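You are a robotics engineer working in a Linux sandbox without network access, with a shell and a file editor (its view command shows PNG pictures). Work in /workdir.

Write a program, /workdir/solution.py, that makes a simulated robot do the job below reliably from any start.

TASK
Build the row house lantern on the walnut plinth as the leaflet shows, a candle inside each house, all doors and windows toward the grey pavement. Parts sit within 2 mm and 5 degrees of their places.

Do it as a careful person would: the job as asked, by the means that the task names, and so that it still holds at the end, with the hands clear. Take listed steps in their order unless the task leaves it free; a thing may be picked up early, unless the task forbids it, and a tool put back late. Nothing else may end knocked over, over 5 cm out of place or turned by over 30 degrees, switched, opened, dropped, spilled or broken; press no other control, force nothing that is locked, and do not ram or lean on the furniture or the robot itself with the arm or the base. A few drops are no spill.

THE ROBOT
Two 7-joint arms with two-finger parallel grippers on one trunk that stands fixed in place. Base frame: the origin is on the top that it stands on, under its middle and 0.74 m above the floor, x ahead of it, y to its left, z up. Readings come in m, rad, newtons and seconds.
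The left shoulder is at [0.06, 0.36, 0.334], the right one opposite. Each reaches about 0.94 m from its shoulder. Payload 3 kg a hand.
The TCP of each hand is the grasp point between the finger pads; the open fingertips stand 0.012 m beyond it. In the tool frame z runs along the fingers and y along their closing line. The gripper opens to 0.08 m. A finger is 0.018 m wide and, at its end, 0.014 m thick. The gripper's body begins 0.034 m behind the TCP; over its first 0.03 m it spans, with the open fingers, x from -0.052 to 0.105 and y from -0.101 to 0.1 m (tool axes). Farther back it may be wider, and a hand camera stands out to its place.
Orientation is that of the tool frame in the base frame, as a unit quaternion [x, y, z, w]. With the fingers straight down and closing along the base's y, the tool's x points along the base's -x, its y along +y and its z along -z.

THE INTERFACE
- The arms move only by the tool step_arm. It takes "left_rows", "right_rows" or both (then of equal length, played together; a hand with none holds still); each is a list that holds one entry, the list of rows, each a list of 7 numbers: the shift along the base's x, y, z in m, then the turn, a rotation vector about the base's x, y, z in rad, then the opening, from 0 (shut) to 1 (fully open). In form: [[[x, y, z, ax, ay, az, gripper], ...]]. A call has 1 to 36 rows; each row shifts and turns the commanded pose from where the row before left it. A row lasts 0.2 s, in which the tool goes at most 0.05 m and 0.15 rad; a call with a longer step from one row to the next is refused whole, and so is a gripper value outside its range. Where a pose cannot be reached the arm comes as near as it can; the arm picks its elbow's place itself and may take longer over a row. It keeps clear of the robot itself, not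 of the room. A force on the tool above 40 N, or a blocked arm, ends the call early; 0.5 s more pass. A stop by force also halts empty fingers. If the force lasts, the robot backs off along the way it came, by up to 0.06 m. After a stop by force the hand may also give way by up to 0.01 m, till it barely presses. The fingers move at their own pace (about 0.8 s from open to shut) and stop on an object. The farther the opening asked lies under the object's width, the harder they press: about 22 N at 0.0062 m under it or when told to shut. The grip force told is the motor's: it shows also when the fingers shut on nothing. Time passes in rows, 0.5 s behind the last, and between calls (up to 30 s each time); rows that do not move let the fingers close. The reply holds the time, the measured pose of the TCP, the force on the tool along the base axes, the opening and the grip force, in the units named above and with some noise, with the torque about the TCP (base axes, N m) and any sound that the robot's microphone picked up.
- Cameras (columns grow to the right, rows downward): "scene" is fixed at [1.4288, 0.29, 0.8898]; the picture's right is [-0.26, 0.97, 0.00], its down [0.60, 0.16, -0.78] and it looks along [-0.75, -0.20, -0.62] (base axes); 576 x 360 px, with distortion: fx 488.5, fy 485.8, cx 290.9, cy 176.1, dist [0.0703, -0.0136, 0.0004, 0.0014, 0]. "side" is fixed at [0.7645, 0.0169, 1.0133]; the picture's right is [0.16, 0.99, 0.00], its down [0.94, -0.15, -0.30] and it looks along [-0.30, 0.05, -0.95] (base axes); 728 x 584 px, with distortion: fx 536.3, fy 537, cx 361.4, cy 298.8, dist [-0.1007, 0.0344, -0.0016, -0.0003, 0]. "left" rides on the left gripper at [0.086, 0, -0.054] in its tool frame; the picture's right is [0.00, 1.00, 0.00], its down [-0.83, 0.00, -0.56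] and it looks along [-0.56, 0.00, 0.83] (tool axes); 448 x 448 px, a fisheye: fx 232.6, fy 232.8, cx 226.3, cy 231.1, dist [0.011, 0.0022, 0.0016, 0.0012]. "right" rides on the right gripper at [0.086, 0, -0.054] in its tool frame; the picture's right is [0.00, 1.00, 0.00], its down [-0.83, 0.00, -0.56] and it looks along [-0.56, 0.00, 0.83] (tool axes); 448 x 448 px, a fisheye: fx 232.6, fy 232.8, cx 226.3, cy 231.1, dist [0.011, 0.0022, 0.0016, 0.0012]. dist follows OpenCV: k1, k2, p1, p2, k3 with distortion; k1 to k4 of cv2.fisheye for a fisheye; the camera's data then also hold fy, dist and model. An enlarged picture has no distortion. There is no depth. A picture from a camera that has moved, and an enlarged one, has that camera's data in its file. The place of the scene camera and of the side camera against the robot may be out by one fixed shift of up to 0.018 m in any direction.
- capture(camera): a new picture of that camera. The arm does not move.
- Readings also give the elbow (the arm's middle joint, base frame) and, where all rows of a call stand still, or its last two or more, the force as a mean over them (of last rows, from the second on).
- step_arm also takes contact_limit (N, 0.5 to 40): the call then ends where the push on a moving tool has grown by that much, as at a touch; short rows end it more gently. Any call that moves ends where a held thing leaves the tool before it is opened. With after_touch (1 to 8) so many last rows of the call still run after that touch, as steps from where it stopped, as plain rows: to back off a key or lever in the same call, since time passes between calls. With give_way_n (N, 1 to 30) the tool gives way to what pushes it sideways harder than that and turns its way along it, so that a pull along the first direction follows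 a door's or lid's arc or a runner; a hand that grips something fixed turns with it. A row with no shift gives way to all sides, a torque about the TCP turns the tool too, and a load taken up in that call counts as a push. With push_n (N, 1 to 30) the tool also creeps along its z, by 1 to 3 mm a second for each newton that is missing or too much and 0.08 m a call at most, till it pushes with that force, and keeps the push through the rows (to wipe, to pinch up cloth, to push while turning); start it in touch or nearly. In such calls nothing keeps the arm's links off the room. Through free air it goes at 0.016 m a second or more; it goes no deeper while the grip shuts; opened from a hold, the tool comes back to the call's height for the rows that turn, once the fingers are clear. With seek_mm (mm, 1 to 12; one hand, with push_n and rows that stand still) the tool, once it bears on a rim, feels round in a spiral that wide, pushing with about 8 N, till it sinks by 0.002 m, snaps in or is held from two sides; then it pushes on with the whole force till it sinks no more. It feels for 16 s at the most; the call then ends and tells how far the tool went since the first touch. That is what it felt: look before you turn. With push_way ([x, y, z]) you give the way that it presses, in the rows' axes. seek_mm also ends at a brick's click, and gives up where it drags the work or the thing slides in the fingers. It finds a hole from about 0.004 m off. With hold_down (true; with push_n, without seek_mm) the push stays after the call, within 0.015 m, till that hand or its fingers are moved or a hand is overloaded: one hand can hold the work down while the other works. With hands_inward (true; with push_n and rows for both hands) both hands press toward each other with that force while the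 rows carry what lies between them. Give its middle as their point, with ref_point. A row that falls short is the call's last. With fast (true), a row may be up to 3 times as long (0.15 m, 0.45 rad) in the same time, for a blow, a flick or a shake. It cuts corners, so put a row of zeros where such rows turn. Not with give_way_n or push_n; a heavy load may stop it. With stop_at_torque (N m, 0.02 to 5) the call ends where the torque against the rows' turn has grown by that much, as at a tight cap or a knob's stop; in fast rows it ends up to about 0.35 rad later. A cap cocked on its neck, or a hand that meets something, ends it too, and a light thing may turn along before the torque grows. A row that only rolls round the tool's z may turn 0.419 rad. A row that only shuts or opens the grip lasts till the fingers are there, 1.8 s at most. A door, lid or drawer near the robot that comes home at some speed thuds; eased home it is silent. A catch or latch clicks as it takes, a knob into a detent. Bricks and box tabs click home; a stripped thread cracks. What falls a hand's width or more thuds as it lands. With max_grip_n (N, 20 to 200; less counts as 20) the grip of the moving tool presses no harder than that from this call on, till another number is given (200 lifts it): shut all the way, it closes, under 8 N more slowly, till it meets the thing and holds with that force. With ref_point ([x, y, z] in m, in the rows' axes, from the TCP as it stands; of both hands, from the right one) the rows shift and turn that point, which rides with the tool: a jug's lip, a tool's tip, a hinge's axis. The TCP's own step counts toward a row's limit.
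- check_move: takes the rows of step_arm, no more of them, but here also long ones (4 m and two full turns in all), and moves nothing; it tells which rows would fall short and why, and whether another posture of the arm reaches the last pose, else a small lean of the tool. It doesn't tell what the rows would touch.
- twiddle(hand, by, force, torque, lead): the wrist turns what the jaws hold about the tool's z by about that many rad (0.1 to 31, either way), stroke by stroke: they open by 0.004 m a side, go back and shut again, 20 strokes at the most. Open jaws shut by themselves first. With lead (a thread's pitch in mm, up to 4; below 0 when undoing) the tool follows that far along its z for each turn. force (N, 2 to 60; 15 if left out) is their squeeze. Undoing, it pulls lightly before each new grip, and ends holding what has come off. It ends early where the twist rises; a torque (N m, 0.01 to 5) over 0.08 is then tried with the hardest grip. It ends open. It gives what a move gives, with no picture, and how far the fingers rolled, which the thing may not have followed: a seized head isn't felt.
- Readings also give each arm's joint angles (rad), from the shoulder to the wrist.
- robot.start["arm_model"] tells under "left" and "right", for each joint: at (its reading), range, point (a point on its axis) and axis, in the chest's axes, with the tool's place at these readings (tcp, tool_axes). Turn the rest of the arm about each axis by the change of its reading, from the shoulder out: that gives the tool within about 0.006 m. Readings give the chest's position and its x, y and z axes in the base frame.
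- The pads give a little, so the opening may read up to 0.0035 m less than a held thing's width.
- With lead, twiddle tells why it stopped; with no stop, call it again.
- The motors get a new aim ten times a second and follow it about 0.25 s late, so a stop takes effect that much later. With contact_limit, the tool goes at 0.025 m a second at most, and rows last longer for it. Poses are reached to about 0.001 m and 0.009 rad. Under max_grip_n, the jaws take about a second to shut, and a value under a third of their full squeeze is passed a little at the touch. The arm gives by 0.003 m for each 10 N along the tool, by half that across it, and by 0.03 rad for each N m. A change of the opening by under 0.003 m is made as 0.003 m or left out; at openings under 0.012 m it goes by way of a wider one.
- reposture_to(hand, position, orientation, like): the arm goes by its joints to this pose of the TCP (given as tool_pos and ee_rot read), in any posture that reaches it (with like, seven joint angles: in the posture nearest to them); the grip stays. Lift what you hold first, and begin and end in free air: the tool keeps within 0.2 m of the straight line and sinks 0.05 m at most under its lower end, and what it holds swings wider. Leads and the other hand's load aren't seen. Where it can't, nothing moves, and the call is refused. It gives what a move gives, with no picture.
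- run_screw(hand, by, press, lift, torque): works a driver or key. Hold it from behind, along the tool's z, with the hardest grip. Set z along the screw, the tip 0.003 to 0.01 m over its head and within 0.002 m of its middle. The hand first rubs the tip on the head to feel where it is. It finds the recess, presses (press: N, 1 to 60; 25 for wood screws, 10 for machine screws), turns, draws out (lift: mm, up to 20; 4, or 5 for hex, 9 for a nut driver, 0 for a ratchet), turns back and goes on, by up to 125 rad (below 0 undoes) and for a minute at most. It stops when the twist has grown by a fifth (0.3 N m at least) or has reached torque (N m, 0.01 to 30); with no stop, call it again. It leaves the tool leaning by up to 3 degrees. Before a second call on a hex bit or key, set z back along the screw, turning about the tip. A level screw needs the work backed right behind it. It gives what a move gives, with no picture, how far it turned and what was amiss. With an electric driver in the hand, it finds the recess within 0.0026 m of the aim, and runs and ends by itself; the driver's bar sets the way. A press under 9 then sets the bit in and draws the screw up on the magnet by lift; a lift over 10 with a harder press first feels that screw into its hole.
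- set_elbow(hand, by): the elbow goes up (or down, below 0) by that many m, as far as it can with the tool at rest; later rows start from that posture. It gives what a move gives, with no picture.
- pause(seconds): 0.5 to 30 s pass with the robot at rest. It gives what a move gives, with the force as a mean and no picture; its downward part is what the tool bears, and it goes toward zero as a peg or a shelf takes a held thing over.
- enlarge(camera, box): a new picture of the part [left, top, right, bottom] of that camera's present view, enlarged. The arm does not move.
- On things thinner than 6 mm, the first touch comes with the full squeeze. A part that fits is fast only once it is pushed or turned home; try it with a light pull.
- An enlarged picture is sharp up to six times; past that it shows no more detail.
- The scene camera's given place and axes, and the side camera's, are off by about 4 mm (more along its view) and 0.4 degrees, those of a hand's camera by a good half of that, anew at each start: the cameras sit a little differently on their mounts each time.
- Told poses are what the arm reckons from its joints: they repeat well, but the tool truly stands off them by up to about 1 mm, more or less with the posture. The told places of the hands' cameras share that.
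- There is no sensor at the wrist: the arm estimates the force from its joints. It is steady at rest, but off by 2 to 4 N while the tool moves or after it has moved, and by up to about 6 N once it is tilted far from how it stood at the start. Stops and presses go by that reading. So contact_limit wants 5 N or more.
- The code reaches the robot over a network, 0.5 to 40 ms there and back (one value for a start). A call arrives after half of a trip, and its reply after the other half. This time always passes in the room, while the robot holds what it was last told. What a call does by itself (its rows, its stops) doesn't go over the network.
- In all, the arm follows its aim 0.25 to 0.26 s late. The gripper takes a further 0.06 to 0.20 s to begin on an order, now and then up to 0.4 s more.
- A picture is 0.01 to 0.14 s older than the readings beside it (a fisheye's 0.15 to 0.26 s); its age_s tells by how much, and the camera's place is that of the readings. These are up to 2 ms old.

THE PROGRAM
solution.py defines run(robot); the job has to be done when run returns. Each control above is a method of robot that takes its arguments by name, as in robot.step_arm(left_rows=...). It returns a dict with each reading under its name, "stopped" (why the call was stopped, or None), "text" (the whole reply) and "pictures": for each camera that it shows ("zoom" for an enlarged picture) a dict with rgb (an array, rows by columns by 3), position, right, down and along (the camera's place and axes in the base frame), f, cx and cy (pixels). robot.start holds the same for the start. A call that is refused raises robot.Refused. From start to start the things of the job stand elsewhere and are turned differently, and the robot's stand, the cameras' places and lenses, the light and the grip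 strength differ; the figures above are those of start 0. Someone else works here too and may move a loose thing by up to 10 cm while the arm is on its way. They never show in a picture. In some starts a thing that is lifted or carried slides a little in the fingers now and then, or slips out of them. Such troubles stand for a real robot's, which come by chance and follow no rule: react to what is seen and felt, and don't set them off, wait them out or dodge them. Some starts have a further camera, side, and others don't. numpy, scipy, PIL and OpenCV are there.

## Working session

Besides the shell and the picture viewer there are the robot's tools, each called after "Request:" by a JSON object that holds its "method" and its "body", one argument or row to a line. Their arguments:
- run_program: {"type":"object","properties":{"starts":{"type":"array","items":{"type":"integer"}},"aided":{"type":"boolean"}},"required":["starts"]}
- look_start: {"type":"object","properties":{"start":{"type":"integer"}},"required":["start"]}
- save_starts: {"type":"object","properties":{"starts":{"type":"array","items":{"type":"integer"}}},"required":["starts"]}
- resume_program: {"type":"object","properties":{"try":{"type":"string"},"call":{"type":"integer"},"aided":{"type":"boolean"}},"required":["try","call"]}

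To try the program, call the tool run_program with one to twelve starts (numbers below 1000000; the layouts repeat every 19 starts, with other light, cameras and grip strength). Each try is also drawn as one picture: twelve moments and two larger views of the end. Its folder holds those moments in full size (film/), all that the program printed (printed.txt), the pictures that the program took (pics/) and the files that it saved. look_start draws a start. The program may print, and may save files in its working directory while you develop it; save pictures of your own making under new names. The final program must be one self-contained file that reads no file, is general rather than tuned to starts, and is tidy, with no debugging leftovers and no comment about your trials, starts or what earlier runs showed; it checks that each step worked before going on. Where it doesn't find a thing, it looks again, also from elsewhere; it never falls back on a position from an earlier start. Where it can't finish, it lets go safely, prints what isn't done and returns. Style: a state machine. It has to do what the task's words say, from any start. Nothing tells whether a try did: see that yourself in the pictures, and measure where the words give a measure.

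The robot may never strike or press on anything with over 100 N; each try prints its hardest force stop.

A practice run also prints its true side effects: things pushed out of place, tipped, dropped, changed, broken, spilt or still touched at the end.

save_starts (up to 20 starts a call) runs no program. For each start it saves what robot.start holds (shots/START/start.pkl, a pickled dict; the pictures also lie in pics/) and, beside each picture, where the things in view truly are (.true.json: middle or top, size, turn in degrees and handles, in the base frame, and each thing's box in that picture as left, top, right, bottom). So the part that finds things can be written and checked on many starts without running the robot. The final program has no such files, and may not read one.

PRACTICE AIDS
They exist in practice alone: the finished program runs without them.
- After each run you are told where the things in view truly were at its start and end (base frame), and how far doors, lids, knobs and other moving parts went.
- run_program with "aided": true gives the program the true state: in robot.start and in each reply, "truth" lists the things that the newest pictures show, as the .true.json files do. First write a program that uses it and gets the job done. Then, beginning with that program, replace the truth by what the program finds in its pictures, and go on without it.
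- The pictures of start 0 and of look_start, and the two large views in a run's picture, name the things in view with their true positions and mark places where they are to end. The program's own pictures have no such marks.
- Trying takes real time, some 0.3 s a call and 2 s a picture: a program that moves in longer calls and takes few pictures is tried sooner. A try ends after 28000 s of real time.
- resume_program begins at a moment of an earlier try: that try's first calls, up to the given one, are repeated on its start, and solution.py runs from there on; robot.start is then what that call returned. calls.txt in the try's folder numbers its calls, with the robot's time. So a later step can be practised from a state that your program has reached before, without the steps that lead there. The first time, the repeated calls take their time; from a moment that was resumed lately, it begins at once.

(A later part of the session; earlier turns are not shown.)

View /tmp/a.png

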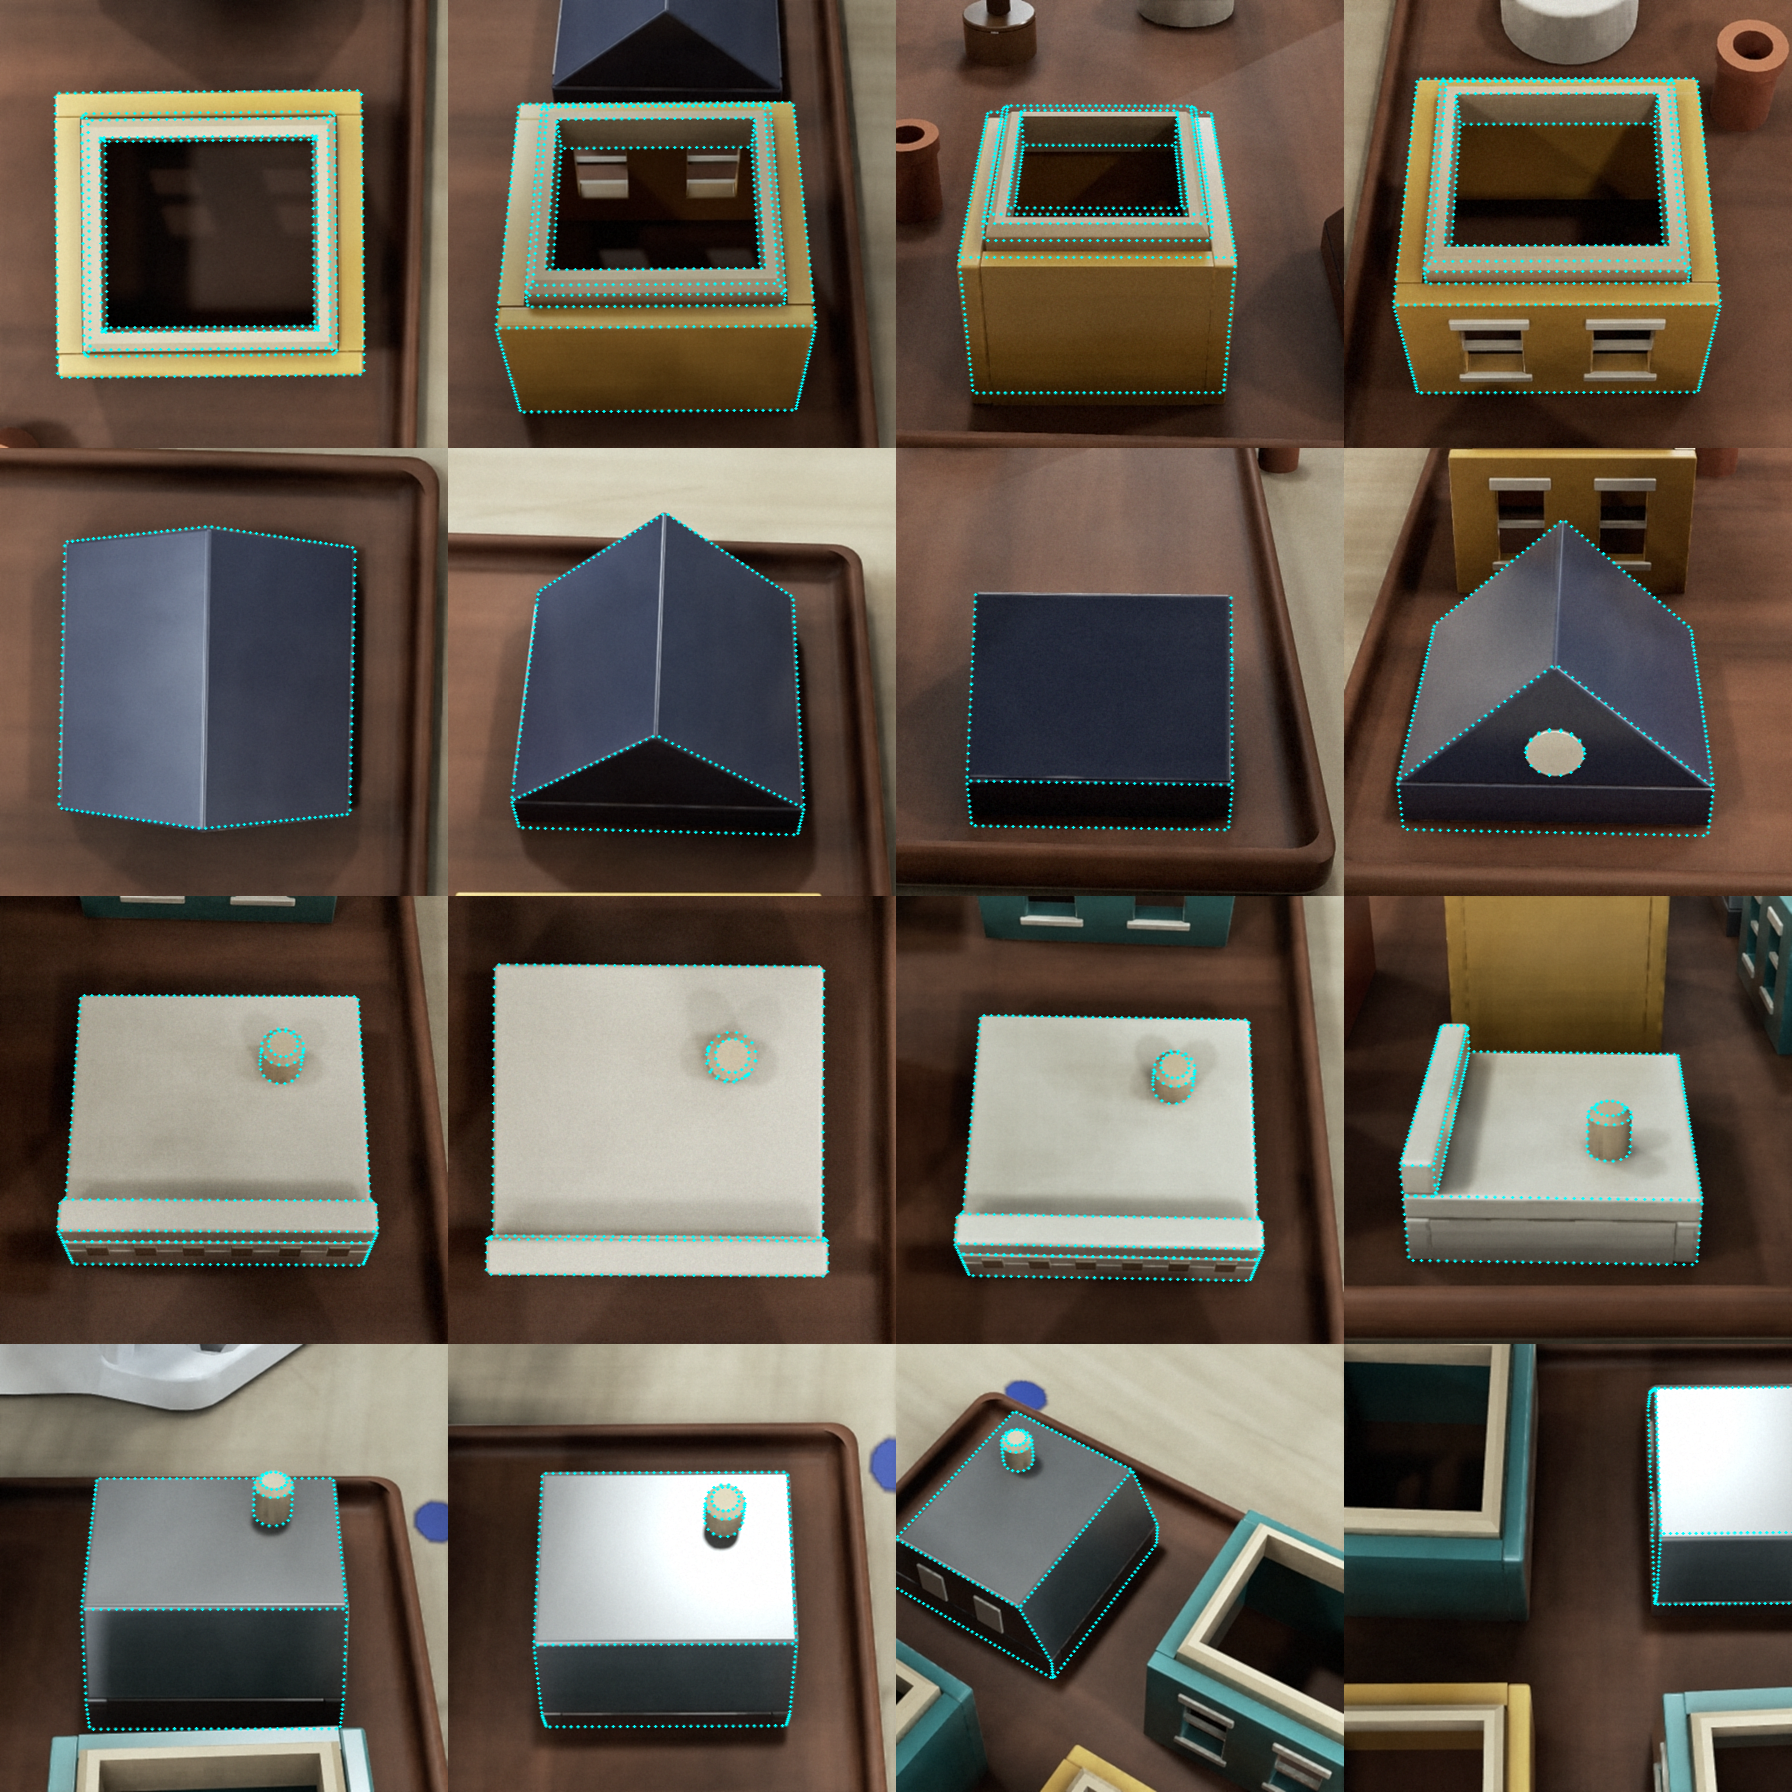

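```bash
cd /workdir; ls -la . dev dev/src runs; cat dev/src/p0_head.py dev/src/p1_mesh.py
```

```text
.:
total 36
drwxr-xr-x  7 agent agent 4096 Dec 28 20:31 .
drwxr-xr-x 22 root  root  4096 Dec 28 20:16 ..
drwxr-xr-x  3 agent agent 4096 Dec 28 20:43 dev
drwxr-xr-x  2 agent agent 4096 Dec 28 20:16 pics
drwxr-xr-x  8 agent agent 4096 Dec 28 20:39 runs
drwxr-xr-x 21 agent agent 4096 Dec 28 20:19 shots
-rw-r--r--  1 agent agent 3344 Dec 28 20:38 solution.py
drwxr-xr-x  3 agent agent 4096 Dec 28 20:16 start0

dev:
total 60
drwxr-xr-x 3 agent agent 4096 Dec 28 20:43 .
drwxr-xr-x 7 agent agent 4096 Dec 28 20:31 ..
-rw-r--r-- 1 agent agent 1668 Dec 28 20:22 base.py
-rw-r--r-- 1 agent agent 1469 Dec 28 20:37 kin0.py
-rw-r--r-- 1 agent agent 1138 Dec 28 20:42 meas.py
-rw-r--r-- 1 agent agent  328 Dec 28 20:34 mont.py
-rw-r--r-- 1 agent agent  996 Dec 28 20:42 par1.pkl
-rw-r--r-- 1 agent agent 3011 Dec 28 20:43 par2.pkl
-rw-r--r-- 1 agent agent  812 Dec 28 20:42 sf1.py
-rw-r--r-- 1 agent agent  633 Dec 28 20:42 sf2.py
-rw-r--r-- 1 agent agent 2342 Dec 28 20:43 sf3.py
-rw-r--r-- 1 agent agent 7651 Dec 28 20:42 shapefit.py
drwxr-xr-x 2 agent agent 4096 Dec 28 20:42 src
-rw-r--r-- 1 agent agent 2062 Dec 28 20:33 util.py

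dev/src:
total 20
drwxr-xr-x 2 agent agent 4096 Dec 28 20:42 .
drwxr-xr-x 3 agent agent 4096 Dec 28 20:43 ..
-rw-r--r-- 1 agent agent 2110 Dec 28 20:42 p0_head.py
-rw-r--r-- 1 agent agent 5130 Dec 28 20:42 p1_mesh.py

runs:
total 32
drwxr-xr-x 8 agent agent 4096 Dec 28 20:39 .
drwxr-xr-x 7 agent agent 4096 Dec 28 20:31 ..
drwxr-xr-x 4 agent agent 4096 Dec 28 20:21 002_start1
drwxr-xr-x 4 agent agent 4096 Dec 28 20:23 003_start0
drwxr-xr-x 4 agent agent 4096 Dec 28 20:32 004_start0
drwxr-xr-x 4 agent agent 4096 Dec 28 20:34 005_start0
drwxr-xr-x 4 agent agent 4096 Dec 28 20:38 006_start0
drwxr-xr-x 4 agent agent 4096 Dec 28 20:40 007_start0
"""Builds the row house lantern on its plinth.

The hand cameras find every thing by fitting a model of its edges and colours to
enlarged pictures.  A planner tests each grip against models of the arms and of all
that stands on the table.  A state machine takes the parts in the leaflet's order:
locate, plan, grasp, carry, seat, verify.
"""
import itertools
from dataclasses import dataclass, field

import cv2
import numpy as np
from scipy.spatial.transform import Rotation

MM = 1e-3
DEG = np.pi / 180
X, Y, Z = np.eye(3)


# ---------------------------------------------------------------- poses

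def turn(vector):
    """The rotation matrix of a rotation vector."""
    return cv2.Rodrigues(np.asarray(vector, float))[0]


def turn_between(start, end):
    """The rotation vector that takes one rotation matrix to another."""
    return Rotation.from_matrix(end @ start.T).as_rotvec()


def pose(position=(0, 0, 0), rotation=np.eye(3)):
    result = np.eye(4)
    result[:3, :3], result[:3, 3] = rotation, position
    return result


def inverse(frame):
    return pose(-frame[:3, :3].T @ frame[:3, 3], frame[:3, :3].T)


def carry(frame, points):
    """Points given in a frame, as seen from that frame's parent."""
    return points @ frame[:3, :3].T + frame[:3, 3]


def shifted(frame, shift):
    return pose(frame[:3, 3] + shift, frame[:3, :3])


def nudged(frame, step, pivot):
    """A frame shifted by step[:3] and turned by step[3:] about a pivot."""
    rotation = turn(step[3:])
    return pose(pivot + step[:3] + rotation @ (frame[:3, 3] - pivot), rotation @ frame[:3, :3])


def heading(frame):
    return np.arctan2(frame[1, 0] - frame[0, 1], frame[0, 0] + frame[1, 1])


def lean(frame):
    """The angle between a frame's z and the vertical."""
    return np.arccos(np.clip(frame[2, 2], -1, 1))


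def wrapped(angle):
    return (angle + np.pi) % (2 * np.pi) - np.pi


def length(vectors):
    return np.linalg.norm(vectors, axis=-1)


def unit(vectors):
    return vectors / (length(vectors)[..., None] + 1e-15)


def dots(first, second):
    return np.einsum('...i,...i', first, second)


# ---------------------------------------------------------------- shapes

def loft(rings, paints):
    """A solid through anticlockwise rings (mm), closed at both ends.

    paints names the colour of each band between two rings, or of all of them.
    """
    rings = np.array(rings, float) * MM
    paints = paints.split()
    paints = paints * (len(rings) - 1) if len(paints) == 1 else paints
    return rings, paints


def boxy(profile, paints, x=0.0, y=0.0):
    """A loft of rectangles, each given as half width, half depth and height."""
    return loft([[(x + i * a, y + j * b, z) for i, j in ((1, -1), (1, 1), (-1, 1), (-1, -1))]
                 for a, b, z in profile], paints)


def block(xs, ys, zs, paint):
    a, b = np.ptp(xs) / 2, np.ptp(ys) / 2
    return boxy([(0, 0, zs[0]), (a, b, zs[0]), (a, b, zs[1]), (0, 0, zs[1])], paint, np.mean(xs), np.mean(ys))


def lathed(profile, paints, x=0.0, y=0.0, sides=24):
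    """A loft of circles, each given as radius and height."""
    angles = np.arange(sides) * 2 * np.pi / sides
    spread = 2 / (1 + np.cos(np.pi / sides))
    return loft([[(x + spread * r * np.cos(a), y + spread * r * np.sin(a), z) for a in angles]
                 for r, z in profile], paints)


class Shape:
    """The faces, edges and colours of a thing.  Its origin is the middle of its foot."""

    def __init__(self, lofts, spacing=2 * MM):
        quads, paints, edges = [], [], []
        for rings, bands in lofts:
            bands_count, sides = len(rings) - 1, rings.shape[1]
            after = np.roll(rings, -1, axis=1)
            quads.append(np.stack([rings[:-1], after[:-1], after[1:], rings[1:]], 2).reshape(-1, 4, 3))
            face = len(paints) + np.arange(bands_count * sides).reshape(bands_count, sides)
            paints += [paint for paint in bands for _ in range(sides)]
            for i, j in itertools.product(range(bands_count), range(sides)):
                edges.append((rings[i, j], rings[i + 1, j], face[i, j], face[i, j - 1]))
                if i:
                    edges.append((rings[i, j], after[i, j], face[i, j], face[i - 1, j]))
        self.quads = np.concatenate(quads)
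        self.paints = np.array(paints)
        areas = np.cross(self.quads[:, 2] - self.quads[:, 0], self.quads[:, 3] - self.quads[:, 1]) / 2
        self.normals, self.areas = unit(areas), length(areas)
        self.low, self.high = self.quads.min((0, 1)), self.quads.max((0, 1))
        self.centre, self.half = (self.low + self.high) / 2, (self.high - self.low) / 2
        self.radius = length(self.half)
        self.corners = self.centre + self.half * np.array(list(itertools.product((-1, 1), repeat=3)))
        self.sample_edges(edges, spacing)
        self.sample_faces(2 * spacing)

    def sample_edges(self, edges, spacing):
        starts, ends, first, second = (np.array(column) for column in zip(*edges))
        bend = dots(self.normals[first], self.normals[second])
        spans = length(ends - starts)
        counts = np.where((bend < 0.9999) & (spans > 0.3 * MM), np.maximum(1, np.round(spans / spacing)), 0).astype(int)
        edge = np.repeat(np.arange(len(counts)), counts)
        share = (np.concatenate([np.arange(n) for n in counts]) + 0.5) / counts[edge]
        self.edge_points = starts[edge] + share[:, None] * (ends - starts)[edge]
        self.edge_ways = unit(ends - starts)[edge]
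        self.edge_spans = spans[edge] / counts[edge]
        self.edge_faces = np.stack([first, second], 1)[edge]
        self.edge_creased = (bend < np.cos(40 * DEG))[edge]

    def sample_faces(self, spacing):
        count = int(self.areas.sum() / spacing ** 2)
        steps = np.arange(count) + 0.5
        self.skin_faces = np.searchsorted(np.cumsum(self.areas), steps / count * self.areas.sum())
        u, v = (0.15 + 0.7 * (steps * ratio % 1)[:, None] for ratio in (0.7548777, 0.5698403))
        a, b, c, d = self.quads[self.skin_faces].transpose(1, 0, 2)
        self.skin = (a + u * (b - a)) * (1 - v) + (d + u * (c - d)) * v

    def facing(self, eye):
        return dots(self.normals, eye - self.quads[:, 0]) > 1e-9

    def hides(self, eye, points):
        """Which points lie behind one of the faces, as seen from an eye."""
        front = self.facing(eye)
        corners, normals, rays = self.quads[front] - eye, self.normals[front], points - eye
        behind = rays @ normals.T < dots(normals, corners[:, 0]) - 0.05 * MM
        for k in range(4):
            behind &= rays @ np.cross(corners[:, k], corners[:, (k + 1) % 4]).T <= 1e-16
        return behind.any(1)

    def edges_seen(self, eye):
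        """The edge samples that show from an eye, as outline or as crease."""
        fronts = self.facing(eye)[self.edge_faces].sum(1)
        index = np.flatnonzero((fronts == 1) | (fronts == 2) & self.edge_creased)
        return index[~self.hides(eye, self.edge_points[index])]

    def skin_seen(self, eye):
        slant = dots(self.normals[self.skin_faces], unit(eye - self.skin))
        index = np.flatnonzero((slant > 0.2) & (self.paints[self.skin_faces] != '-'))
        return index[~self.hides(eye, self.skin[index])]
```

```bash
cd /workdir; cat dev/util.py dev/base.py dev/kin0.py dev/meas.py; cat solution.py
```

```text
import json,glob,pickle,numpy as np,cv2
np.set_printoptions(precision=4,suppress=True,linewidth=200)
def truth(s):
    th={}
    for f in sorted(glob.glob(f'/workdir/shots/{s}/pics/*.true.json')):
        for t in json.load(open(f))['things']:
            th[(t['name'],tuple(t['centre']))]=t
    return list(th.values())
def start(s): return pickle.load(open(f'/workdir/shots/{s}/start.pkl','rb'))
def loadpic(path):
    path=path.replace('.png','').replace('.json','')
    d=json.load(open(path+'.json'))
    for k in ('position','right','down','along','dist'):
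        if k in d: d[k]=np.array(d[k],float)
    d['rgb']=cv2.imread(path+'.png')[:,:,::-1].copy()
    return d
def project(p,P):
    P=np.asarray(P,float)-p['position']
    x,y,z=P@p['right'],P@p['down'],P@p['along']
    fy=p.get('fy',p['f']); m=p.get('model')
    if m=='fisheye':
        r=np.hypot(x,y)+1e-12; t=np.arctan2(r,z); k=p['dist']; t2=t*t
        td=t*(1+t2*(k[0]+t2*(k[1]+t2*(k[2]+t2*k[3])))); a,b=x/r*td,y/r*td
    else:
        a,b=x/z,y/z
        if m=='radial':
            k1,k2,p1,p2,k3=p['dist']; r2=a*a+b*b; g=1+r2*(k1+r2*(k2+r2*k3))
            a,b=a*g+2*p1*a*b+p2*(r2+2*a*a),b*g+p1*(r2+2*b*b)+2*p2*a*b
    return np.stack([p['cx']+p['f']*a,p['cy']+fy*b],-1)
def ortho(p,x0,x1,y0,y1,z,res):
    xs=np.arange(x1,x0,-res); ys=np.arange(y1,y0,-res)
    X,Y=np.meshgrid(xs,ys,indexing='ij')
    uv=project(p,np.stack([X,Y,X*0+z],-1)).astype(np.float32)
    return cv2.remap(p['rgb'],uv[...,0],uv[...,1],cv2.INTER_LINEAR)
def save(n,im): cv2.imwrite(n,np.ascontiguousarray(im[:,:,::-1]))
def grid(ims,n):
    h=max(i.shape[0] for i in ims); w=max(i.shape[1] for i in ims)
    ims=[np.pad(i,((0,h-i.shape[0]),(0,w-i.shape[1]),(0,0))) for i in ims]
    while len(ims)%n: ims.append(ims[0]*0)
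    return np.vstack([np.hstack(ims[i:i+n]) for i in range(0,len(ims),n)])
from scipy.optimize import least_squares
def hit(p,uv,z):
    f=lambda xy: project(p,[xy[0],xy[1],z])-uv
    d=p['along']; x0=p['position']+d*(z-p['position'][2])/d[2]
    return np.r_[least_squares(f,x0[:2]).x,z]
import numpy as np, time
from scipy.spatial.transform import Rotation as Rot
def Rz(a): return Rot.from_rotvec([0,0,a]).as_matrix()
DOWN=np.diag([-1.,1,-1])
def ori(yaw,tilt=0): return Rz(np.radians(yaw))@DOWN@Rot.from_rotvec([0,np.radians(tilt),0]).as_matrix()
class B:
    def __init__(s,robot):
        s.r=robot; s.last=robot.start; s.g={'left':1,'right':1}
    def pose(s,h): return np.array(s.last[h+'_tool_pos']),Rot.from_quat(s.last[h+'_ee_rot']).as_matrix()
    def move(s,h,p,R=None,g=None,step=0.045,**kw):
        p0,R0=s.pose(h); R=R0 if R is None else R
        if g is not None: s.g[h]=g
        d=np.array(p)-p0; w=Rot.from_matrix(R@R0.T).as_rotvec()
        n=int(max(1,np.ceil(np.linalg.norm(d)/step),np.ceil(np.linalg.norm(w)/0.14)))
        rows=[list(d/n)+list(w/n)+[s.g[h]]]*n
        t=time.time()
        s.last=s.r.step_arm(**{h+'_rows':[rows]},**kw)
        p1,R1=s.pose(h)
        print('move',h,np.round(p,4),'err',np.round((p1-p)*1e3,2),np.round(np.degrees(Rot.from_matrix(R1@R.T).as_rotvec()),2),s.last['stopped'],'t',s.last['time'],'real %.1f'%(time.time()-t),list(s.last.get('pictures',{})),s.last[h+'_joint angles'],s.last[h+'_contact_force'])
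        return s.last
    def aim(s,h,target,yaw,dist,tilt=0):
        R=ori(yaw,tilt); cam=np.array(target)-dist*(R@np.array([-.562,0,.827]))
        return s.move(h,cam-R@np.array([.086,0,-.054]),R)
    def zoom(s,h,half,c=(226,231)):
        t=time.time()
        r=s.r.enlarge(camera=h,box=[int(c[0]-half),int(c[1]-half),int(c[0]+half),int(c[1]+half)])
        z=r['pictures']['zoom']; print('zoom',z['rgb'].shape,z['f'],z['cx'],z['cy'],z['along'],'real %.1f'%(time.time()-t)); return z
from util import *
from scipy.spatial.transform import Rotation as Rot
import re
st=start(0)
def fk(h,q):
    m=st['arm_model'][h]; R=np.eye(3); t=np.array(st['chest position']); P=[];A=[]
    for i in range(7):
        p=np.array(m['point'][i]); a=np.array(m['axis'][i]); a=a/np.linalg.norm(a)
        P.append(R@p+t);A.append(R@a)
        r=Rot.from_rotvec(a*(q[i]-m['at'][i])).as_matrix()
        t=t+R@(p-r@p); R=R@r
    return R@m['tcp']+t,R@np.array(m['tool_axes']).T,np.array(P),np.array(A)
def follow(h,q,p1,R1):
    p0,R0,_,_=fk(h,q); w=Rot.from_matrix(R1@R0.T).as_rotvec(); q=q.copy()
    for s in np.linspace(0,1,40)[1:]:
        for it in range(2):
            p,R,P,A=fk(h,q); J=np.vstack([np.cross(A,p-P).T,A.T])
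            e=np.r_[p0+s*(p1-p0)-p,Rot.from_matrix(Rot.from_rotvec(w*s).as_matrix()@R0@R.T).as_rotvec()]
            q+=np.linalg.pinv(J)@e
    return q
if __name__=='__main__':
  for run in ('004','005'):
    q={h:np.array(st[h+'_joint angles']) for h in('left','right')}
    for l in open(f'../runs/{run}_start0/printed.txt'):
        if not l.startswith('move'): continue
        h=l.split()[1]; q1=np.array(eval(re.findall(r'\[[^\]]*\]',l)[-2]))
        p,R,_,_=fk(h,q1); qq=follow(h,q[h],p,R)
        tgt=np.array(re.findall(r'\[([^\]]*)\]',l)[0].split(),float)+np.array(re.findall(r'\[([^\]]*)\]',l)[1].split(),float)/1e3
        print(h[0],np.round(q1,2),'dq',np.round(qq-q1,2)[[0,2,4]],'fk %.1f'%(1e3*np.linalg.norm(p-tgt))); q[h]=q1
"""manual measuring aids: calibrate cameras from picked plinth points, draw ortho views with grids"""
from util import *
from scipy.spatial.transform import Rotation as Rot
def pics(run,only=None): 
    return {int(x.split('/')[-1][:3]):dict(loadpic(x),id='#'+run[-1]+'_'+x.split('/')[-1][:3]) for x in sorted(glob.glob(f'/workdir/runs/{run}*/pics/*zoom.png'))}
def plane_view(p,o,ex,ey,xr,yr,res=0.1,step=5):
    xs=np.arange(xr[0],xr[1],res); ys=np.arange(yr[1],yr[0],-res)
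    X,Y=np.meshgrid(xs,ys)
    P=o+(X[...,None]*ex+Y[...,None]*ey)*1e-3
    uv=project(p,P).astype(np.float32)
    im=cv2.remap(p['rgb'],uv[...,0]-p.get('off',0),uv[...,1]-p.get('off',0),cv2.INTER_CUBIC)
    im=(255*(im/255.)**0.75).astype(np.uint8)
    for x in np.arange(np.ceil(xr[0]/step)*step,xr[1],step):
        u=int(round((x-xr[0])/res)); im[::6,u]=(0,255,255)
        if x%10==0: cv2.putText(im,'%d'%x,(u-8,12),0,0.4,(255,0,255),1)
    for y in np.arange(np.ceil(yr[0]/step)*step,yr[1],step):
        v=min(int(round((yr[1]-y)/res)),len(ys)-1); im[v,::6]=(0,255,255)
        if y%10==0: cv2.putText(im,'%d'%y,(0,v+4),0,0.4,(255,0,255),1)
    return im
import numpy as np, time
from scipy.spatial.transform import Rotation as Rot
def Rz(a): return Rot.from_rotvec([0,0,a]).as_matrix()
DOWN=np.diag([-1.,1,-1])
def ori(yaw,tilt=0): return Rz(np.radians(yaw))@DOWN@Rot.from_rotvec([0,np.radians(tilt),0]).as_matrix()
class B:
    def __init__(s,robot):
        s.r=robot; s.last=robot.start; s.g={'left':1,'right':1}
    def pose(s,h): return np.array(s.last[h+'_tool_pos']),Rot.from_quat(s.last[h+'_ee_rot']).as_matrix()
    def move(s,h,p,R=None,g=None,step=0.045,**kw):
        p0,R0=s.pose(h); R=R0 if R is None else R
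        if g is not None: s.g[h]=g
        d=np.array(p)-p0; w=Rot.from_matrix(R@R0.T).as_rotvec()
        n=int(max(1,np.ceil(np.linalg.norm(d)/step),np.ceil(np.linalg.norm(w)/0.14)))
        rows=[list(d/n)+list(w/n)+[s.g[h]]]*n
        t=time.time()
        s.last=s.r.step_arm(**{h+'_rows':[rows]},**kw)
        p1,R1=s.pose(h)
        print('move',h,np.round(p,4),'err',np.round((p1-p)*1e3,2),np.round(np.degrees(Rot.from_matrix(R1@R.T).as_rotvec()),2),s.last['stopped'],'t',s.last['time'],'real %.1f'%(time.time()-t),list(s.last.get('pictures',{})),s.last[h+'_joint angles'],s.last[h+'_contact_force'])
        return s.last
    def aim(s,h,target,yaw,dist,tilt=0):
        R=ori(yaw,tilt); cam=np.array(target)-dist*(R@np.array([-.562,0,.827]))
        return s.move(h,cam-R@np.array([.086,0,-.054]),R)
    def zoom(s,h,half,c=(226,231)):
        t=time.time()
        r=s.r.enlarge(camera=h,box=[int(c[0]-half),int(c[1]-half),int(c[0]+half),int(c[1]+half)])
        z=r['pictures']['zoom']; print('zoom',z['rgb'].shape,z['f'],z['cx'],z['cy'],z['along'],'real %.1f'%(time.time()-t)); return z
def run(robot):
    b=B(robot)
    def obl(h,P,yaw,half=60,d=0.2,t=0):
        b.aim(h,P,yaw,d,t); robot.pause(seconds=0.7); b.zoom(h,half)
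    P=np.array([0.474,-0.014,0.016])
    b.move('left',[0.55,0.35,0.33])
    for yaw,t in ((-30,0),(30,20),(90,0),(150,10)):
        obl('right',P,yaw,125,0.25,t)
    b.move('right',[0.5,-0.2,0.33],ori(40))
    a=np.radians(-110)
    b.last=robot.reposture_to(hand='right',position=[0.06+0.4*np.cos(a),-0.36+0.4*np.sin(a),0.42],orientation=list(Rot.from_matrix(ori(-110)).as_quat()),like=[a,-0.3,0,2.1,0,1.2,0])
    b.move('left',[0.5,0.05,0.33],ori(30))
    for yaw,t in ((40,10),(-10,0),(-55,20),(-100,0),(-145,10),(-190,0),(-225,10)):
        obl('left',P,yaw,125,0.25,t)
        b.zoom('left',60)
    b.move('left',[0.35,-0.12,0.3],ori(-217))
    obl('left',[0.288,-0.226,0.03],-217,50,0.22,-25)
    obl('left',[0.337,-0.159,0.03],-217,50,0.22,-25)
    obl('left',[0.273,-0.112,0.015],-217,50,0.2,10)
    b.move('left',[0.35,-0.12,0.25],ori(-127))
    obl('left',[0.273,-0.112,0.015],-127,50,0.2,-25)
    obl('left',[0.23,-0.17,0.005],-127,150,0.33,10)
    b.move('left',[0.35,-0.1,0.3],ori(-90))
    obl('left',[0.11,-0.197,0.02],-100,40,0.3,0)
    b.move('left',[0.55,0.2,0.3],ori(-45))
    obl('left',[0.64,0.21,0.005],-43,150,0.3,34)
    obl('left',[0.64,0.21,0.005],-43,150,0.3,0)
    b.move('left',[0.55,0.3,0.3],ori(-90))
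    obl('left',[0.635,0.335,0.03],-100,50,0.22,-35)
    obl('left',[0.635,0.335,0.03],-100,50,0.2,20)
    obl('left',[0.488,0.301,0.015],-100,38,0.22,-30)
    b.move('left',[0.55,0.3,0.3],ori(-130))
    obl('left',[0.572,0.218,0.015],-130,38,0.2,-10)
    obl('left',[0.782,0.168,0.011],-130,38,0.2,-10)
```

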